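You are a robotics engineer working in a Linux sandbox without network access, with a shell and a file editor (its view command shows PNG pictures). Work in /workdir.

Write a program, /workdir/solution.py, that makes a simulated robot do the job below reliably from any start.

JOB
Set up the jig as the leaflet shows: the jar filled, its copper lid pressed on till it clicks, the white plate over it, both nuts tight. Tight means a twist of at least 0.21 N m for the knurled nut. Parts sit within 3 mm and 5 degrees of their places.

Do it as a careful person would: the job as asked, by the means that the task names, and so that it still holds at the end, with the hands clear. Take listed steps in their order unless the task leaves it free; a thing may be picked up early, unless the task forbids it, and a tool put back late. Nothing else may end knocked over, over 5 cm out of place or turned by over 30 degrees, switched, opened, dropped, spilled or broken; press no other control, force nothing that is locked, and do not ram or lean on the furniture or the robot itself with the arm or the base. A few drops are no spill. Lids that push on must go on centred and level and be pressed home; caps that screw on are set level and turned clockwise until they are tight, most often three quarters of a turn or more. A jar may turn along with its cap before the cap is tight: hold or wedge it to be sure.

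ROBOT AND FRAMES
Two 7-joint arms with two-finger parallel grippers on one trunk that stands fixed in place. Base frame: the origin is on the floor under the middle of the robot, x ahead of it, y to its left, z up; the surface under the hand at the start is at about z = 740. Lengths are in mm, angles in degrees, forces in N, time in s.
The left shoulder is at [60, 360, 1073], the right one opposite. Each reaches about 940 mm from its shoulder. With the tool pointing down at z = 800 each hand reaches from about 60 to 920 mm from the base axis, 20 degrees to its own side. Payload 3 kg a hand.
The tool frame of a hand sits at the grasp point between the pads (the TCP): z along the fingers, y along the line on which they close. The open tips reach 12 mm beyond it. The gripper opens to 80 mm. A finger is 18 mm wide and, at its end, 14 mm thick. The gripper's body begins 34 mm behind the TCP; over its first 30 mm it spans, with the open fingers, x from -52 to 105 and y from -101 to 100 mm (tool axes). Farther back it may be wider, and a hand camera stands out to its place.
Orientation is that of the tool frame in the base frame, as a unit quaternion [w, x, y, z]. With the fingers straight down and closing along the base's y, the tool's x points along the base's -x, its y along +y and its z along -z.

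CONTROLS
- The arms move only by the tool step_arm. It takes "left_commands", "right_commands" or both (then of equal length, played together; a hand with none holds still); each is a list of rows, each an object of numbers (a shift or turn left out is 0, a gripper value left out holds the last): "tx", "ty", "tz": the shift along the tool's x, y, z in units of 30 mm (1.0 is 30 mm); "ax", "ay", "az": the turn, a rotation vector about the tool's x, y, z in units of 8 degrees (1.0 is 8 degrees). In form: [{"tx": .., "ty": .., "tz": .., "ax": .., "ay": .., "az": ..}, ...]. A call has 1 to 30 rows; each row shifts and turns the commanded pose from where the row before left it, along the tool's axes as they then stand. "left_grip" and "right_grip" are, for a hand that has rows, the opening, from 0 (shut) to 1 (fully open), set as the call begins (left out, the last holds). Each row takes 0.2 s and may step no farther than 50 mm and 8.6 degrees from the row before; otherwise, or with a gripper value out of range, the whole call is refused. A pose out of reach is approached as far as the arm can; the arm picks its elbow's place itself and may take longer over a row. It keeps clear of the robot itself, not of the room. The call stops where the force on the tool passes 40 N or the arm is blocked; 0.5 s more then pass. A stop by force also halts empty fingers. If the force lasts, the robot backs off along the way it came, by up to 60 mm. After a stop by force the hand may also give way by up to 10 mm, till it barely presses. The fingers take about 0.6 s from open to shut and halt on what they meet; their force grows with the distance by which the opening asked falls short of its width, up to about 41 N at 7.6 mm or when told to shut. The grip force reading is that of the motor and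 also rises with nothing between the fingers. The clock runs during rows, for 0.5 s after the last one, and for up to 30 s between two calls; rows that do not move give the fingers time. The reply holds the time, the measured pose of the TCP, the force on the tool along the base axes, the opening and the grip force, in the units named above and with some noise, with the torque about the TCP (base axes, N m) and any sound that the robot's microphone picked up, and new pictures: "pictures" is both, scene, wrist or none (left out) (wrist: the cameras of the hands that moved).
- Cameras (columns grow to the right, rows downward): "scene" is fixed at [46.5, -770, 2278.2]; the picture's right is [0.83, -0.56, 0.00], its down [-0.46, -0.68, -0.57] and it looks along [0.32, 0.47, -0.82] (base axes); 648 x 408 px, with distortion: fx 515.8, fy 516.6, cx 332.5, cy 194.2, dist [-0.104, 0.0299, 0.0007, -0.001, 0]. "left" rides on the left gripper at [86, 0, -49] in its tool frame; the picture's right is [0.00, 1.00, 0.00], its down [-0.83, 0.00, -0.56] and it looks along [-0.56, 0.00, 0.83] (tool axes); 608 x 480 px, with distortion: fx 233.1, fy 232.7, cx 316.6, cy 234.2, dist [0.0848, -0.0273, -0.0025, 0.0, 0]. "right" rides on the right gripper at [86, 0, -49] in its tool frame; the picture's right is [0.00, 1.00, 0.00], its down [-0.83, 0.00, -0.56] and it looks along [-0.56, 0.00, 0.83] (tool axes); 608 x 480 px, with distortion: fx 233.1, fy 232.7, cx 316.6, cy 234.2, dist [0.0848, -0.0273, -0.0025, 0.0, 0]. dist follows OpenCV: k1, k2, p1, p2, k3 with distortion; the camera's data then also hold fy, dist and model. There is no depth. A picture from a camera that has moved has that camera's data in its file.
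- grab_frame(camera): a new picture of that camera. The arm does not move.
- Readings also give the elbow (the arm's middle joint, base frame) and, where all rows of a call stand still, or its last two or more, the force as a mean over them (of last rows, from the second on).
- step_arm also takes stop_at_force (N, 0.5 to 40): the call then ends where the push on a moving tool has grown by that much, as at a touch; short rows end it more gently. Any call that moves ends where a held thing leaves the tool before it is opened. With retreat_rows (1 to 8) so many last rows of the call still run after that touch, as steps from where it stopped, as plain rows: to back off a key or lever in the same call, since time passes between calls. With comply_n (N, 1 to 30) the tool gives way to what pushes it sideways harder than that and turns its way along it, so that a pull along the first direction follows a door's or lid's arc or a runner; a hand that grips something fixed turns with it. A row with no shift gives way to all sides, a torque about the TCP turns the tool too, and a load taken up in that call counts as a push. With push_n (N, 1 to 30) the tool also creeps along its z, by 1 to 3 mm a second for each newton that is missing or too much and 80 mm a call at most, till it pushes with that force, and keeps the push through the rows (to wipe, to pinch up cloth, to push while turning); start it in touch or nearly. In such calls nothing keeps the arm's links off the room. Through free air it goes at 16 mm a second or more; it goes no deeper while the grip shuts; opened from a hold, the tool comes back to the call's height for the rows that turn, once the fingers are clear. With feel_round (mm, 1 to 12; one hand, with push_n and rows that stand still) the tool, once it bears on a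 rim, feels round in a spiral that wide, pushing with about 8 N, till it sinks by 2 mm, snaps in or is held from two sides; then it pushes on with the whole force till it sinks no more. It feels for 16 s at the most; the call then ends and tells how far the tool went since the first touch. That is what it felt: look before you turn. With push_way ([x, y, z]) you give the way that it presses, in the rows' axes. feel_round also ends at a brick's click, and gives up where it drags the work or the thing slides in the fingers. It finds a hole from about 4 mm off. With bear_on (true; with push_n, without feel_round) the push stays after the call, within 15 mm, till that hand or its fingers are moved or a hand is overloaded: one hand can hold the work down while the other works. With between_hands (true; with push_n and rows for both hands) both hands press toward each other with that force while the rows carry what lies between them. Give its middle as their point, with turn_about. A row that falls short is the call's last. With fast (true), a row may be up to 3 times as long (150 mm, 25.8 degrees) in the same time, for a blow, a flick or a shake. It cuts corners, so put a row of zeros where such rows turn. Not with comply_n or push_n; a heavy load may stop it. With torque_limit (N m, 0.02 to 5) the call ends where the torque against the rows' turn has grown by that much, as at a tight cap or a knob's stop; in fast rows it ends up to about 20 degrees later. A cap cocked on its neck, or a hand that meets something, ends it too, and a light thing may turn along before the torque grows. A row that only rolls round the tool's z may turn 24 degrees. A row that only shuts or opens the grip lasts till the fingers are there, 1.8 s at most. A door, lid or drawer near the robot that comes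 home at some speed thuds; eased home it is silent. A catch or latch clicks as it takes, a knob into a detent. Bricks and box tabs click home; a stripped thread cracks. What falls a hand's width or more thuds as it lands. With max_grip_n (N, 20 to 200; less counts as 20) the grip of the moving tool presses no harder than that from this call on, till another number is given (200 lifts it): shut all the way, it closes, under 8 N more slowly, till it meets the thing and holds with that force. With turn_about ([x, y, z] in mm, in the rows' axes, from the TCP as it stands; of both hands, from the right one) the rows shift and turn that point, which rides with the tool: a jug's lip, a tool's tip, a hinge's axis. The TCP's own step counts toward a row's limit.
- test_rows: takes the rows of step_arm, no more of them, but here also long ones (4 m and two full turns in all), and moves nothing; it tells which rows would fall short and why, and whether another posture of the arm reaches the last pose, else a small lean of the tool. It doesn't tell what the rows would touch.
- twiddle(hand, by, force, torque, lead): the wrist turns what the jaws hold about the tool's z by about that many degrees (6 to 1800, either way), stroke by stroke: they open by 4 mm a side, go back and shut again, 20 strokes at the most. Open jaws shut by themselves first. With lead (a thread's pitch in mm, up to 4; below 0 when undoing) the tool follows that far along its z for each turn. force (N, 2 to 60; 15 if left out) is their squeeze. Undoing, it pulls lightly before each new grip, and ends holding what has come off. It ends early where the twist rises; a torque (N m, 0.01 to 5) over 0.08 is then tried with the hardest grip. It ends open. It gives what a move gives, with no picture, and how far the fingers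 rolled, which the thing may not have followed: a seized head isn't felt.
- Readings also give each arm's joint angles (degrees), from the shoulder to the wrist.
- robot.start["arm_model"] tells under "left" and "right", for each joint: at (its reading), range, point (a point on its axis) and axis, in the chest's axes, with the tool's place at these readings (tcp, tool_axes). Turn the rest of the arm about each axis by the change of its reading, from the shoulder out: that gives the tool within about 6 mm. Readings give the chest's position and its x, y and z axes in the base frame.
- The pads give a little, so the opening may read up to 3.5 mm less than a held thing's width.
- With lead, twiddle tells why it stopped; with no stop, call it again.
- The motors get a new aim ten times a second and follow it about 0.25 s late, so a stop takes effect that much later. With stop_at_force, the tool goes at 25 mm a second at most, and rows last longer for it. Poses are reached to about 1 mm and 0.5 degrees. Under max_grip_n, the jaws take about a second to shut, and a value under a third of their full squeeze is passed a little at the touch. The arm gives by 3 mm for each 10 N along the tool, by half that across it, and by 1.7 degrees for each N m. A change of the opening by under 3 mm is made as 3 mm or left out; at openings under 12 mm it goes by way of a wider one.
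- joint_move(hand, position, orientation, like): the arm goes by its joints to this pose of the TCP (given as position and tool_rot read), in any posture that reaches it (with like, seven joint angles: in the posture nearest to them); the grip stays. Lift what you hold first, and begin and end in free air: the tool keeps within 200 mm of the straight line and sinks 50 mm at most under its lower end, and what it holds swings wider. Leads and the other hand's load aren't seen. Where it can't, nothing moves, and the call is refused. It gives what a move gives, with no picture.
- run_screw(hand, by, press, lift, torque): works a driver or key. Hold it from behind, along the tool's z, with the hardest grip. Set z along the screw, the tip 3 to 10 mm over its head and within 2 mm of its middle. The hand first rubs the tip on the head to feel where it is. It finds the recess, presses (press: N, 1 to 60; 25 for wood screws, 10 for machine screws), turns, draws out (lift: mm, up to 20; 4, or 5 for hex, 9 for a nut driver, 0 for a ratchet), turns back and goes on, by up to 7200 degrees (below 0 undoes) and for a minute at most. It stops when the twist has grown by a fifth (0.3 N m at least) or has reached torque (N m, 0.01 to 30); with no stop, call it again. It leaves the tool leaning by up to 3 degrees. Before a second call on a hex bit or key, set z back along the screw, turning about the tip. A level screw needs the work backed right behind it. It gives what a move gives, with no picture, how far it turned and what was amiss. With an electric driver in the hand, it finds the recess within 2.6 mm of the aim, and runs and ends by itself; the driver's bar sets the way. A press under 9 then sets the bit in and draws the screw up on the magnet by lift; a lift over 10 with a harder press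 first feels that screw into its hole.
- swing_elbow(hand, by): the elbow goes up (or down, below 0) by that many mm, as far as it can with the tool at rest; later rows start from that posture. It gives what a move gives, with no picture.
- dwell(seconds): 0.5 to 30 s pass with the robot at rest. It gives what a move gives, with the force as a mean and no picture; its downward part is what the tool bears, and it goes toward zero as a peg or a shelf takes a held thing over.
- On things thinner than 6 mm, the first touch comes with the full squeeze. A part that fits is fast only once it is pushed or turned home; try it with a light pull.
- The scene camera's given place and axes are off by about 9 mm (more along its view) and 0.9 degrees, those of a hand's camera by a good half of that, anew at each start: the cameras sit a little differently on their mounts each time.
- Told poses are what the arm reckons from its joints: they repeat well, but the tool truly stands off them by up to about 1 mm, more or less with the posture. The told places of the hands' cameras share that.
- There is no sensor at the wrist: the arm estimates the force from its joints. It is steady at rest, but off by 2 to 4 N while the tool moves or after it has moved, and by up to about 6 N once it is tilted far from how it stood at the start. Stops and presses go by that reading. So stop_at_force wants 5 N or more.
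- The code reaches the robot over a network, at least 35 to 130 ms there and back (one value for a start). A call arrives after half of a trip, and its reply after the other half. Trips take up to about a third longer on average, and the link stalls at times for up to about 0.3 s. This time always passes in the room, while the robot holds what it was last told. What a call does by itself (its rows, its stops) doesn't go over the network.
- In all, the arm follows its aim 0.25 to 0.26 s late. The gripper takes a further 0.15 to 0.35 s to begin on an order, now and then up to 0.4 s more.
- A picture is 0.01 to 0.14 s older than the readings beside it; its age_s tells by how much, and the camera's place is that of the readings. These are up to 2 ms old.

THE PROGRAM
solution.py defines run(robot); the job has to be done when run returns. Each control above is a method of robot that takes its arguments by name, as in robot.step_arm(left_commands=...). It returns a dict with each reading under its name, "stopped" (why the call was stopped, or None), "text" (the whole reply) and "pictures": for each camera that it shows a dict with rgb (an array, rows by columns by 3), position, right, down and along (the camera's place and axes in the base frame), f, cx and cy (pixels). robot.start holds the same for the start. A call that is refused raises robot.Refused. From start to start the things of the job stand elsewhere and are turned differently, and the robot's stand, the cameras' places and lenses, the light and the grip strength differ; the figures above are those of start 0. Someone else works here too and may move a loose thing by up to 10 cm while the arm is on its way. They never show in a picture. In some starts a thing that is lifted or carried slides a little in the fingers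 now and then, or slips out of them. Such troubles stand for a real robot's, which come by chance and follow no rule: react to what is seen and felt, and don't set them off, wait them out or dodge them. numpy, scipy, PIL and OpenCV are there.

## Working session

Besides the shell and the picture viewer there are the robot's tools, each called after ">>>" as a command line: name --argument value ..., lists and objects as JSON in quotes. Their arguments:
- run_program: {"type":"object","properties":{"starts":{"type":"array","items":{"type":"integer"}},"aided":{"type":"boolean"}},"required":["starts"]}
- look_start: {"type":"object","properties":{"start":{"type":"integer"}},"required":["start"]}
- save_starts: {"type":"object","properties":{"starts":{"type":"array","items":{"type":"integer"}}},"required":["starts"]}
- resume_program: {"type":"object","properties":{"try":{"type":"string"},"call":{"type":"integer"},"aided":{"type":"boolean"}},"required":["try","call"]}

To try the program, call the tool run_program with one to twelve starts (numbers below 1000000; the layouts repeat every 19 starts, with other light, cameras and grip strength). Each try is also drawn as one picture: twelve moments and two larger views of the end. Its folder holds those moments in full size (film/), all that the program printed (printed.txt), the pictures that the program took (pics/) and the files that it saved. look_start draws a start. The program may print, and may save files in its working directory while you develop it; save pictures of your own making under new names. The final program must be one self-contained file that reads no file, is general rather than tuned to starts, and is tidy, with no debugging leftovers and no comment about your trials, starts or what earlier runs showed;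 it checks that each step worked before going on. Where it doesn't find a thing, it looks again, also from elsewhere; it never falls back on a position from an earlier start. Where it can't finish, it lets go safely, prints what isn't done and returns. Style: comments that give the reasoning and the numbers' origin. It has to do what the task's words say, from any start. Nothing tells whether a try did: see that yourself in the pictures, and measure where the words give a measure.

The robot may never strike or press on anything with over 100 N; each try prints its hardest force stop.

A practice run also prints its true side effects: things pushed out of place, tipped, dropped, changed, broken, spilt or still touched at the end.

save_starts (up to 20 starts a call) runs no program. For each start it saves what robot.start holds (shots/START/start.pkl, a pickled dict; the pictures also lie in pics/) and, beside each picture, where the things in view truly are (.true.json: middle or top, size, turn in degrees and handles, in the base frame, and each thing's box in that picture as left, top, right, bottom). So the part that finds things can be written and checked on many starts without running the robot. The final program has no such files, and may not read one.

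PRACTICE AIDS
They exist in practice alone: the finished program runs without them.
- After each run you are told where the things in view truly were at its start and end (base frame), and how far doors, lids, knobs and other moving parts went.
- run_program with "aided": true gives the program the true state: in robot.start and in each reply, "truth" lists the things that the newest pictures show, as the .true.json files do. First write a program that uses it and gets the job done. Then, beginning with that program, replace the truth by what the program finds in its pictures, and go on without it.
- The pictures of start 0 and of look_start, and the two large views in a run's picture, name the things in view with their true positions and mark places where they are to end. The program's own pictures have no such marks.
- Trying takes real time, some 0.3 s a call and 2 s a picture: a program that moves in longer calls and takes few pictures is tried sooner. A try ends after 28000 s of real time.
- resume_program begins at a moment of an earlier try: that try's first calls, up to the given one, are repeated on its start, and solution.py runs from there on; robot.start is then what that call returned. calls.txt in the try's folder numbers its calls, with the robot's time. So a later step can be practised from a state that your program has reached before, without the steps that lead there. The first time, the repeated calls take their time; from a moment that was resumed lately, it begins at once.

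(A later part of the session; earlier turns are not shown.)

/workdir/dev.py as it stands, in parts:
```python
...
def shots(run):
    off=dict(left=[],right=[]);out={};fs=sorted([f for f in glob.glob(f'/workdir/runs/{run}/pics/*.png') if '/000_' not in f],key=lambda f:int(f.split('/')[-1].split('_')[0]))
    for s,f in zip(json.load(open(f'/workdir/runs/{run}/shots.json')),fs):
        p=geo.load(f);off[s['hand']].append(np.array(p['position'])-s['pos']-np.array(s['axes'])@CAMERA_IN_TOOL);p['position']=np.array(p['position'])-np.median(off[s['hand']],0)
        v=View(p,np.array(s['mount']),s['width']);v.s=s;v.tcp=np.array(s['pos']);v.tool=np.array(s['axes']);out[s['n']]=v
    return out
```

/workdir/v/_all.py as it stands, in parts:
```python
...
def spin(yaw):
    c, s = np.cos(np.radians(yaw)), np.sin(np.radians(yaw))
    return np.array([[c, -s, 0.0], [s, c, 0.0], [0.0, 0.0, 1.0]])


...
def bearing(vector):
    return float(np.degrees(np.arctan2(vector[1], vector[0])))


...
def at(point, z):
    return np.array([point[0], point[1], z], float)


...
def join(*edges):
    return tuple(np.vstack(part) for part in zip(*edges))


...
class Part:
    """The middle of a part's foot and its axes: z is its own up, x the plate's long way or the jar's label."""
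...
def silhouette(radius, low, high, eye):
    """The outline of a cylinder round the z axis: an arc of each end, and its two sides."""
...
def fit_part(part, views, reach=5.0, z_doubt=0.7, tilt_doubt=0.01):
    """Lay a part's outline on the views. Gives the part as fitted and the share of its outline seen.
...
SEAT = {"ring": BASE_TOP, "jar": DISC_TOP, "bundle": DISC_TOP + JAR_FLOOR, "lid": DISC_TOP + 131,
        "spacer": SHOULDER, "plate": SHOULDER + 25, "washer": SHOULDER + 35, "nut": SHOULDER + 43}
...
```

View /workdir/v/a.png

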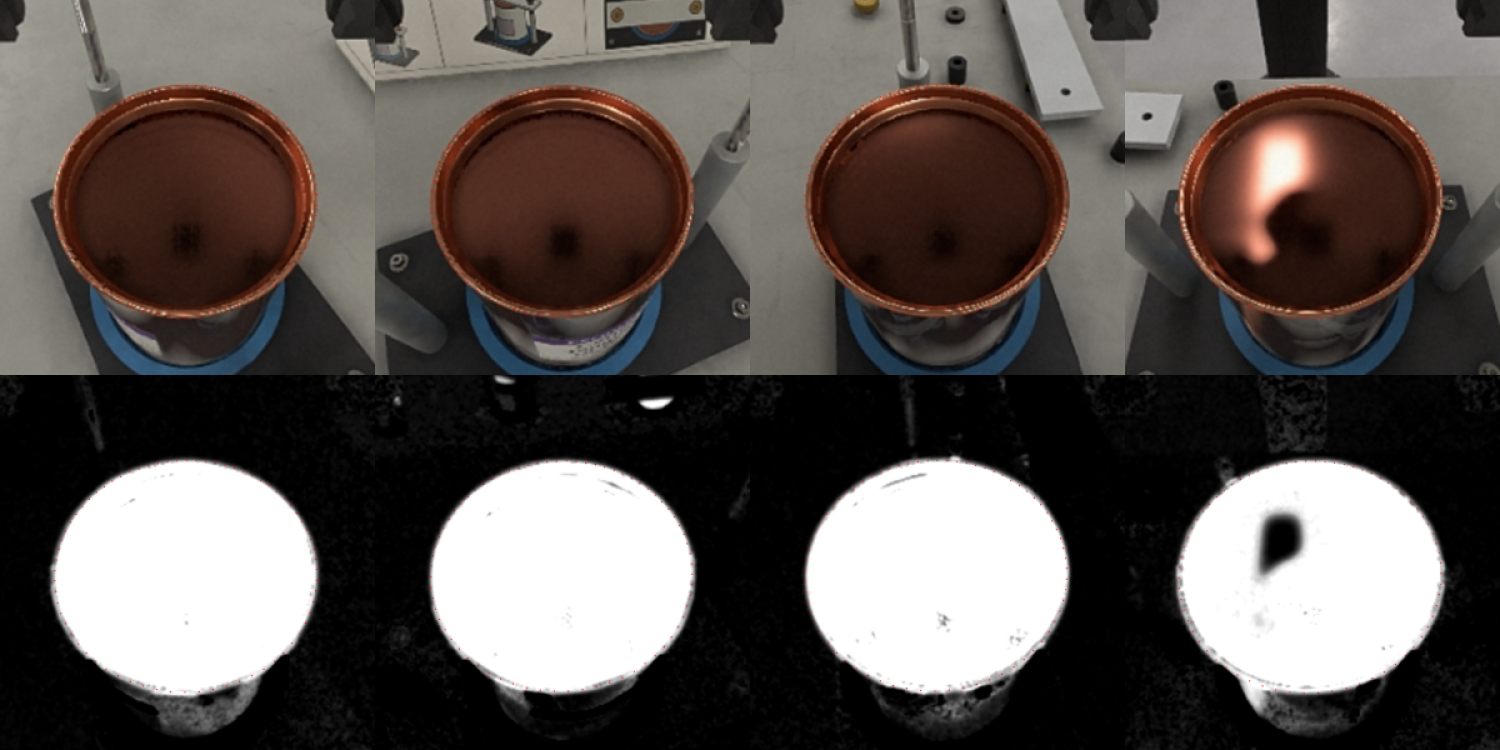

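```bash
cd /workdir; cat > t18.py <<'E'
from dev import *
import dev,re
cases=collections.defaultdict(list)
for run in sorted(glob.glob('runs/023_*'))+sorted(glob.glob('runs/022_*'))[:7]:
    run=run[5:]; S=shots(run); cur=None
    for l in open(f'runs/{run}/log.txt'):
        m=re.match(r'(\d+) confirm (lid|jar|ring) .*?( \d)?$',l)
        if m:
            V=[S[n] for n in sorted(S) if n<=int(m[1])][-int(m[3] or 2):]; k=m[2]
            T=[t for t in V[-1].s['truth'] if t[0].endswith(k)]
            if T: cases[k].append((V,Part(k,at(T[0][1],SEAT[k])),'seat%d'%len(V)))
        m=re.match(r'(\d+) plan (\w+)',l)
        if m: cur=[];kk=m[2]
        m=re.match(r'(\d+) look (\d)',l)
        if m and kk in('lid','jar','ring'):
            cur.append(S[int(m[1])])
            T=[t for t in cur[-1].s['truth'] if t[0].endswith(kk)]
            if m[2]=='2' and T and T[0][3]==0: cases[kk].append((cur,Part(kk,at(T[0][1],740)),'pick'))
base=dev.outline; cm=dev.colour_map
def test(k,label):
    out=collections.defaultdict(list)
    for V,t,g in cases[k]:
        p,sh=fit_part(Part(k,t.foot+(1.5,-1.5,0)),V,4,0.7); h=bearing(-V[-1].tool[:,0])
        out[g].append([*((p.foot-t.foot)@spin(h)),sh])
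    print(k,label,*(f"| {g} {np.mean(o,0)} sd{np.std(o,0)[:2]}" for g,o in sorted(out.items())))
if __name__=='__main__':
  for clip in (0,1):
    dev.colour_map=(lambda v,n: cm(v,n) if n=='bright' else np.clip(cm(v,n),-.1,1.2)) if clip else cm
    dev.outline=base
    for k in('lid','jar','ring'): test(k,f'base clip{clip}')
    for r,lo,hi in ((55,10,12.5),(55,9,13),(54.5,10,12),(55,11,11.5)):
        dev.outline=lambda kind,eye:[(join(*silhouette(r,lo,hi,eye)[:2]),'copper')]
        test('lid',(r,lo,hi,clip))
E
time python t18.py | sed 's/  */ /g'
```

```text
lid base clip0 | pick [ 1.43 -0.64 -0.38 0.54] sd[1.18 1.12] | seat2 [ 1.95 -0.5 -0.55 0.47] sd[1.15 0.83] | seat4 [-0.51 1.03 -0.95 0.58] sd[0.26 1.05]
jar base clip0 | pick [ 0.14 -0.35 0.76 0.55] sd[0.37 0.41] | seat2 [ 0.32 -0.53 0.41 0.62] sd[0.33 0.29] | seat4 [0.09 0.45 0.75 0.67] sd[0.15 0.17]
ring base clip0 | pick [ 0.44 -0.25 0.41 0.85] sd[0.5 0.7] | seat2 [0.2 0.25 0.36 0.61] sd[0.39 0.58]
lid (55, 10, 12.5, 0) | pick [ 0.16 -0.39 -0.15 0.53] sd[0.45 0.8 ] | seat2 [ 0.97 0.52 -0.18 0.48] sd[0.64 0.37] | seat4 [-0.23 0.42 -1.34 0.66] sd[0.25 0.47]
lid (55, 9, 13, 0) | pick [ 0.57 -0.28 -0.21 0.51] sd[0.52 0.93] | seat2 [ 1.23 0.36 -0.24 0.46] sd[0.65 0.83] | seat4 [-0.31 0.37 -1.48 0.65] sd[0.22 0.48]
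lid (54.5, 10, 12, 0) | pick [ 0.97 -0.31 0.13 0.62] sd[1.47 0.41] | seat2 [ 2.17 -0.1 -0.41 0.7 ] sd[0.7 0.49] | seat4 [-0.69 0.58 -0.15 0.55] sd[0.4 1.06]
lid (55, 11, 11.5, 0) | pick [ 1.17 -0.29 0.23 0.54] sd[1.5 0.62] | seat2 [ 2.05 -0.07 -0.36 0.62] sd[1.06 0.54] | seat4 [-0.24 0.66 -0.72 0.63] sd[0.33 0.53]
lid base clip1 | pick [-0.33 -0.27 0.7 0.88] sd[0.48 0.3 ] | seat2 [-0.12 -0.18 0.51 0.88] sd[0.37 0.48] | seat4 [-0. 0.2 -0.14 0.79] sd[0.26 0.41]
jar base clip1 | pick [ 0.14 -0.35 0.76 0.55] sd[0.37 0.42] | seat2 [ 0.35 -0.56 0.38 0.7 ] sd[0.33 0.3 ] | seat4 [0.1 0.44 0.74 0.7 ] sd[0.15 0.18]
ring base clip1 | pick [ 0.44 -0.25 0.39 0.85] sd[0.49 0.7 ] | seat2 [0.2 0.25 0.36 0.61] sd[0.4 0.58]
lid (55, 10, 12.5, 1) | pick [ 0.12 -0.24 1.16 0.84] sd[0.52 0.3 ] | seat2 [ 0.37 -0.09 0.8 0.74] sd[0.38 0.55] | seat4 [-0.04 0.21 0.41 0.84] sd[0.26 0.41]
lid (55, 9, 13, 1) | pick [ 0.32 -0.22 0.79 0.81] sd[0.5 0.31] | seat2 [ 0.35 -0.09 0.53 0.71] sd[0.37 0.55] | seat4 [-0.07 0.21 0.27 0.83] sd[0.26 0.43]
lid (54.5, 10, 12, 1) | pick [-0.39 -0.21 1.81 0.82] sd[0.54 0.3 ] | seat2 [ 0.19 -0.01 0.92 0.66] sd[0.51 0.69] | seat4 [-0.09 0.2 0.67 0.6 ] sd[0.26 0.4 ]
lid (55, 11, 11.5, 1) | pick [-0.07 -0.24 1.65 0.83] sd[0.55 0.29] | seat2 [ 0.48 -0.11 0.82 0.73] sd[0.44 0.54] | seat4 [-0.04 0.21 0.83 0.77] sd[0.25 0.4 ]
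real	0m34.844s
user	0m31.213s
sys	0m2.864s
```

```bash
cd /workdir && ls && wc -l src/*.py && cat build.sh && cat src/p1.py src/p2.py
```

```text
build.sh
cal0.npy
cal1.py
cal2.py
cal3.py
dev.py
exp
exp.py
fell.py
geo.py
kin.py
lib0.py
mont.py
pics
plans.sh
runs
shots
solution.py
src
src_v1
src_v2
src_v3
start0
t1.py
t10.py
t11.py
t12.py
t13.py
t14.py
t15.py
t16.py
t17.py
t18.py
t2.py
t3.py
t4.py
t5.py
t6.py
t7.py
t8.py
t9.py
v
vis0.py
  126 src/p1.py
  238 src/p2.py
  407 src/p3.py
  332 src/p4.py
  683 src/p5.py
   45 src/z_dev.py
 1831 total
cd /workdir; if [ "$1" = final ]; then cat src/p*.py > solution.py; else cat src/p*.py src/z_dev.py > solution.py; fi; python -c "import solution"
"""Set up the hold-down jig: ring, jar, three bundles, lid, spacers, plate, washers, nuts.

Lengths are in mm, angles in degrees, forces in N, all in the robot's base frame.
"""
import collections
import itertools

import cv2
import numpy as np
from scipy.ndimage import gaussian_filter1d, map_coordinates
from scipy.optimize import least_squares
from scipy.spatial import cKDTree
from scipy.spatial.transform import Rotation

# ---------------------------------------------------------------------------
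# Sizes. The parts are the same at every start; they were measured with the
# calibrated hand cameras and with the jaws. Heights count from the floor.
# ---------------------------------------------------------------------------
TABLE = 740.0
BASE_HALF = (78.5, 125.5)       # the jig's black base, half sizes
BASE_TOP = TABLE + 12
DISC_RADIUS, DISC_TOP = 54.5, TABLE + 16
POST_Y, POST_RADIUS, SHOULDER = 95.0, 10.0, TABLE + 137.5
STUD_RADIUS, STUD_TOP = 4.0, TABLE + 196

# Each part's radius (of the plate, half its length) and height.
SIZE = {"ring": (67.0, 18.0), "jar": (54.5, 142.0), "bundle": (22.0, 110.0), "lid": (55.5, 14.0),
        "spacer": (10.0, 25.0), "plate": (120.0, 10.0), "washer": (12.0, 8.0), "nut": (14.7, 17.0)}
RING_WALL, JAR_FLOOR, NUT_COLLAR, HOLE_RADIUS = 11.2, 4.0, (8.0, 5.0), 4.6
PLATE_HALF, REST_HALF, REST_HEIGHT = (120.0, 29.0), (72.0, 32.0), 14.0
LEAFLET_LENGTH = 330.0
REVERSIBLE = ("ring", "spacer", "plate", "washer")      # the same either way up

ORIGIN, UP = np.zeros(3), np.array([0.0, 0.0, 1.0])
CAMERA_IN_TOOL = np.array([86.0, 0.0, -49.0])


class Failed(Exception):
    """A step could not be done."""


# ---------------------------------------------------------------------------
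# Geometry
# ---------------------------------------------------------------------------
def turn(vector):
    """Rotation matrix of a rotation vector in degrees."""
    return Rotation.from_rotvec(np.asarray(vector, float), degrees=True).as_matrix()


def spin(yaw):
    c, s = np.cos(np.radians(yaw)), np.sin(np.radians(yaw))
    return np.array([[c, -s, 0.0], [s, c, 0.0], [0.0, 0.0, 1.0]])


def heading(yaw):
    return np.array([np.cos(np.radians(yaw)), np.sin(np.radians(yaw)), 0.0])


def bearing(vector):
    return float(np.degrees(np.arctan2(vector[1], vector[0])))


def frame_about(axis, yaw):
    """The frame with this z axis whose y axis is nearest to heading(yaw + 90)."""
    across = heading(yaw + 90)
    across = unit(across - (across @ axis) * axis)
    return np.array([np.cross(across, axis), across, axis]).T


def tool_axes(yaw, pitch=0.0, roll=0.0):
    """Fingers down. The camera looks along heading(yaw); pitch leans the fingers that way."""
    angles = np.stack(np.broadcast_arrays(yaw, -pitch, roll), -1)
    return Rotation.from_euler("ZYX", angles, degrees=True).as_matrix() * (-1, 1, -1)


def tool_angles(axes, near):
    """Yaw, pitch and roll of a tool frame; the yaw lies within half a turn of `near`."""
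    yaw, lean, roll = Rotation.from_matrix(axes * (-1, 1, -1)).as_euler("ZYX", degrees=True)
    return np.array([near + wrap(yaw - near), -lean, roll])


def at(point, z):
    return np.array([point[0], point[1], z], float)


def apart(a, b):
    """Distance over the table."""
    return float(np.hypot(a[0] - b[0], a[1] - b[1]))


def unit(v):
    v = np.asarray(v, float)
    return v / (np.linalg.norm(v, axis=-1, keepdims=True) + 1e-9)


def wrap(angle, period=360.0):
    return (angle + period / 2) % period - period / 2


# An edge is three arrays: its points, its tangents and the directions to its outside.
def line(a, b, outside, n):
    a, b = np.asarray(a, float), np.asarray(b, float)
    steps = (np.arange(n)[:, None] + 0.5) / n
    return a + steps * (b - a), np.tile(unit(b - a), (n, 1)), np.tile(unit(outside), (n, 1))


def circle(centre, radius, n, first=0.0, last=360.0, outward=1.0, upward=0.0):
    a = np.radians(first + (last - first) * (np.arange(n) + 0.5) / n)
    out = np.c_[np.cos(a), np.sin(a), 0 * a]
    return centre + radius * out, np.c_[-np.sin(a), np.cos(a), 0 * a], outward * out + upward * UP


def join(*edges):
    return tuple(np.vstack(part) for part in zip(*edges))


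def tube(foot, radius, height):
    """Points about 5 mm apart on an upright tube."""
    ring = circle(foot, radius, int(max(8, 1.3 * radius)))[0]
    return np.vstack([ring + z * UP for z in np.linspace(0, height, int(height / 7) + 2)])


def block(foot, half, height, yaw):
    """Points about 5 mm apart on the top of a low block."""
    a, b = (np.linspace(-h, h, int(h / 2.5) + 1) for h in half)
    return (foot + height * UP + a[:, None, None] * heading(yaw) + b[:, None] * heading(yaw + 90)).reshape(-1, 3)


# ---------------------------------------------------------------------------
# Pictures
# ---------------------------------------------------------------------------
class View:
    """One picture of a hand camera, with the camera's place corrected by its mount."""

    def __init__(self, picture, mount=np.zeros(6), opening=80.0):
        self.picture, self.opening = picture, opening
        self.rgb = picture["rgb"].astype(np.float32)
        self.told_place = np.array(picture["position"], float)
        told = np.array([picture["right"], picture["down"], picture["along"]], float).T
        self.told_axes = Rotation.from_matrix(told).as_matrix()
        self.focal = np.array([picture["f"], picture.get("fy", picture["f"])])
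        self.centre = np.array([picture["cx"], picture["cy"]])
        self.dist = np.array(picture.get("dist", np.zeros(5)), float)
        self.grey = self.rgb.mean(2)
        self.maps = {}
        self.set_mount(mount)

    def set_mount(self, mount):
        """mount: the shift (mm) and the turn (degrees) of the camera, in its own axes."""
        self.place = self.told_place + self.told_axes @ mount[:3]
        self.axes = self.told_axes @ turn(mount[3:])
        self.mount, self.fingers = mount, None

    def project(self, points):
        c = (np.asarray(points, float) - self.place) @ self.axes
        depth = np.maximum(c[..., 2], 1.0)
        x, y = c[..., 0] / depth, c[..., 1] / depth
        k1, k2, p1, p2, k3 = self.dist
        r2 = np.minimum(x * x + y * y, 3.2)     # the lens model folds back beyond the corners
        gain = 1 + r2 * (k1 + r2 * (k2 + r2 * k3))
        u = x * gain + 2 * p1 * x * y + p2 * (r2 + 2 * x * x)
        v = y * gain + p1 * (r2 + 2 * y * y) + 2 * p2 * x * y
        return np.stack([u, v], -1) * self.focal + self.centre

    def rays(self, pixels):
        lens = np.array([[self.focal[0], 0, self.centre[0]],
                         [0, self.focal[1], self.centre[1]], [0, 0, 1]])
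        flat = cv2.undistortPointsIter(np.asarray(pixels, float).reshape(-1, 1, 2), lens,
                                       self.dist, None, None, (3, 30, 1e-6)).reshape(-1, 2)
        return unit(np.c_[flat, np.ones(len(flat))] @ self.axes.T)

    def inside(self, pixels, margin=4):
        rows, columns = self.grey.shape
        u, v = pixels[..., 0], pixels[..., 1]
        return (u > margin) & (v > margin) & (u < columns - 1 - margin) & (v < rows - 1 - margin)

    def hidden(self, pixels):
        """Which pixels the hand's own fingers fill."""
        if self.fingers is None:
            self.fingers = np.zeros(self.grey.shape, np.uint8)
            own = in_tool_frame(self.picture, self.picture["rgb"][:1, :1], self.mount)
            for side, boxes in itertools.product((1, -1), FINGER_OUTLINE):
                corners = [(x, side * (self.opening / 2 + y), z) for (z, inner, outer) in boxes
                           for x in (-11.5, 11.5) for y in (inner, outer)]
                cv2.fillConvexPoly(self.fingers, cv2.convexHull(own.project(corners).astype(np.int32)), 1)
            self.fingers[-25:] = 1      # the edge of the gripper's body
        rows, columns = self.grey.shape
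        return self.fingers[np.clip(pixels[..., 1], 0, rows - 1).astype(int),
                            np.clip(pixels[..., 0], 0, columns - 1).astype(int)] > 0


# A finger's tip and its slanting root: (tool z, inner and outer side past half the opening).
FINGER_OUTLINE = (((10, -1, 15), (-8, -1, 15)), ((-7, 5, 18), (-30, 12, 34)), ((-28, 12, 34), (-45, 12, 50)))


def sample(image, pixels):
    return map_coordinates(image, [pixels[..., 1], pixels[..., 0]], order=1, mode="nearest")


def normals(view, edge):
    """Where an edge falls in the picture, and its outward normals there."""
    points, tangents, outsides = edge
    pixels = view.project(points)
    t = unit(view.project(points + 0.2 * tangents) - pixels)
    n = np.c_[-t[:, 1], t[:, 0]]
    n *= np.sign(np.sum(n * (view.project(points + 0.2 * outsides) - pixels), 1))[:, None]
    return pixels, n


def find_edge(view, image, edge, sign, reach):
    """Search across an edge for the steepest step within `reach` pixels.

    sign is +1 where the image rises toward the outside, -1 where it falls, 0 for either.
    Gives the places found, the normals and the steepness (per pixel; 0 where there is none).
    """
    pixels, n = normals(view, edge)
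    t = np.c_[n[:, 1], -n[:, 0]]
    s = np.arange(-reach - 2, reach + 2.01, 0.5)
    grid = (pixels[:, None, None] + s[None, :, None, None] * n[:, None, None]
            + np.array([-1.0, 0.0, 1.0])[None, None, :, None] * t[:, None, None])
    slope = 2 * gaussian_filter1d(sample(image, grid).mean(2), 1.4, axis=1, order=1, mode="nearest")
    slope = slope * sign if sign else np.abs(slope)
    k = np.argmax(slope[:, 4:-4], 1) + 4
    i = np.arange(len(k))
    before, peak, after = slope[i, k - 1], slope[i, k], slope[i, k + 1]
    between = np.clip(0.25 * (before - after) / np.minimum(before - 2 * peak + after, -1e-9), -0.5, 0.5)
    valid = (peak >= before) & (peak >= after) & view.inside(pixels)
    return pixels + (s[k] + between)[:, None] * n, n, peak * valid


def misfit(view, edge, found):
    """How far (pixels) the places found lie outside the edge."""
    return np.sum((found[0] - view.project(edge[0])) * found[1], 1)


def top_view(view, image, grid, z):
    """The picture as seen from straight above on the plane at height z, and where it is valid."""
    pixels = view.project(np.dstack([grid, np.full(grid.shape[:2], z)])).astype(np.float32)
    return cv2.remap(image, pixels[..., 0], pixels[..., 1], cv2.INTER_LINEAR), pixels


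def table_grid(x_range, y_range, step):
    return np.dstack(np.meshgrid(np.arange(*x_range, step), np.arange(*y_range, step), indexing="ij"))


def kernel_grid(half, step):
    n = int(half / step)
    return table_grid((-n * step, n * step + 1e-6), (-n * step, n * step + 1e-6), step)


# ---------------------------------------------------------------------------
# The jig, and how each camera sits on its mount
# ---------------------------------------------------------------------------
WORK_X, WORK_Y = (440.0, 1100.0), (-700.0, 700.0)    # all that the arms can reach on the table


class Jig:
    def __init__(self, x, y, yaw, rise=0.0):
        self.centre, self.yaw, self.rise = np.array([x, y, 0.0]), yaw, rise
        self.front, self.side = -heading(yaw), heading(yaw + 90)

    def post(self, side):
        """side is +1 for the left post and -1 for the right one."""
        return self.centre + side * POST_Y * self.side

    def edges(self, eye):
        """The steps between black and pale that show the jig from `eye`, with their signs."""
        edges = []
        # The base's top edges are rounded; their outline runs about 2 mm under its top.
        middle = at(self.centre, BASE_TOP - 2 + self.rise)
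        for out, along, (a, b) in ((self.front, self.side, BASE_HALF), (self.side, self.front, BASE_HALF[::-1])):
            for sign in (1, -1):
                m = middle + sign * a * out
                edges.append((line(m - (b - 8) * along, m + (b - 8) * along, sign * out, 24), 1,
                              (eye - m) @ (sign * out) < -10))
        far = np.degrees(np.arctan2(*(self.centre - eye)[1::-1]))
        edges.append((circle(at(self.centre, DISC_TOP + self.rise), DISC_RADIUS, 40, far - 110, far + 110), -1, True))
        return edges


def spot_jig(view):
    """The jig's rough place from one picture: a dark oblong with a pale disc in its middle."""
    step = 4.0
    grid, k = table_grid(WORK_X, WORK_Y, step), kernel_grid(150, step)
    flat, pixels = top_view(view, np.log(view.grey + 10), grid, BASE_TOP)
    seen = view.inside(pixels)
    flat = np.where(seen, flat, np.median(flat[seen])).astype(np.float32)
    best = (0.0, None)
    for yaw in range(-45, 46, 3):
        x, y = k @ heading(yaw)[:2], k @ heading(yaw + 90)[:2]
        black = (abs(x) < BASE_HALF[0]) & (abs(y) < BASE_HALF[1]) & (np.hypot(x, y) > DISC_RADIUS)
        score = cv2.matchTemplate(flat, 1 - black.astype(np.float32), cv2.TM_CCOEFF_NORMED)
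        i, j = np.unravel_index(np.argmax(score), score.shape)
        if score[i, j] > best[0]:
            best = (score[i, j], Jig(*grid[i + len(k) // 2, j + len(k) // 2], yaw))
    return best


def pad_edges(opening=80.0):
    """Outline of the two black pads in the tool frame, as the hand's own camera sees it."""
    edges = []
    for side in (1, -1):
        def p(x, y, z):
            return np.array([x, side * (opening / 2 + y), z])
        edges += [line(p(10, 2, 8), p(10, 6.5, 8), [0, 0, 1], 10),
                  line(p(10.2, 8.22, 6), p(10.8, 8.12, -5), [0, side, 0], 14),
                  line(p(7, 7.45, -7), p(-5, 7.45, -7), [0, side, 0], 10),
                  line(p(-7, 1.5, -7), p(-7, 6, -7), [-1, 0, 0], 8)]
    return join(*edges)


def in_tool_frame(picture, rgb, mount=np.zeros(6)):
    """The same camera, but placed in the tool frame (the axes that the task gives)."""
    sin, cos = 0.5625, 0.8268
    return View(dict(picture, rgb=rgb, position=CAMERA_IN_TOOL, right=[0, 1, 0],
                     down=[-cos, 0, -sin], along=[-sin, 0, cos]), mount)


def calibrate(pictures):
    """Find a camera's mount, and the jig, from pictures of the jig taken all round it.

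    The pads (10 cm from the lens) mostly tell the camera's shift, the jig (30 cm) its turn.
    Gives the mount, the jig, and the share of the edges that fit within a pixel.
    """
    # Only the fingers stay put from picture to picture, so the median shows them alone.
    own = in_tool_frame(pictures[0], np.median([p["rgb"] for p in pictures], 0))
    pads = pad_edges()
    soft = cv2.GaussianBlur(np.log(own.grey + 10), (0, 0), 1.5)
    _, n = normals(own, pads)
    # The mount is off by some 5 mm, more along the view: try shifts to three times that.
    shifts = np.array(list(itertools.product(np.arange(-14, 14.1), np.arange(-14, 14.1), np.arange(-20, 21, 2))))
    pixels = own.project(pads[0] - (shifts @ own.axes.T)[:, None])
    contrast = np.minimum(sample(soft, pixels + 2.5 * n) - sample(soft, pixels - 2.5 * n), 0.6).mean(1)
    mount = np.r_[shifts[np.argmax(contrast)], 0, 0, 0]

    views = [View(p, mount) for p in pictures]
    spots = sorted((spot_jig(v) for v in views), key=lambda s: -s[0])[:3]
    x = np.r_[mount, np.median([[*j.centre[:2], j.yaw] for _, j in spots], 0), 0, 0, np.zeros(3 * len(views))]

    def unpack(x):
        own.set_mount(x[:6])
        for view, slip in zip(views, x[11:].reshape(-1, 3)):
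            view.set_mount(x[:6])
            view.place = view.place + slip
        jig = Jig(*x[6:10])
        return [(own, pads, 1, True)] + [(v, *e) for v in views for e in jig.edges(v.told_place)]

    for reach in (7, 4, 2, 2):
        found = [find_edge(v, v.grey, edge, sign, reach) for v, edge, sign, _ in unpack(x)]
        used = [(f[2] > 4) & m[3] for f, m in zip(found, unpack(x))]

        def errors(x):
            # x[10]: blur and gamma move every edge toward the dark side by the same few tenths of a pixel.
            return np.concatenate([(misfit(v, edge, f) - sign * x[10])[ok]
                                   for (v, edge, sign, _), f, ok in zip(unpack(x), found, used)])

        def residuals(x):
            e, scale = errors(x), reach / 5
            # Each told pose is off by a few tenths of a mm; edge points on one line err together.
            return np.r_[np.sign(e) * scale * np.sqrt(np.log1p((e / scale) ** 2)), 1.5 * x[11:], 0.3 * x[9]]

        x = least_squares(residuals, x, max_nfev=8).x
    wanted = sum(len(f[2]) * m[3] for f, m in zip(found, unpack(x)))
    return x[:6], Jig(*x[6:10]), np.sum(np.abs(errors(x)) < 1) / wanted
```

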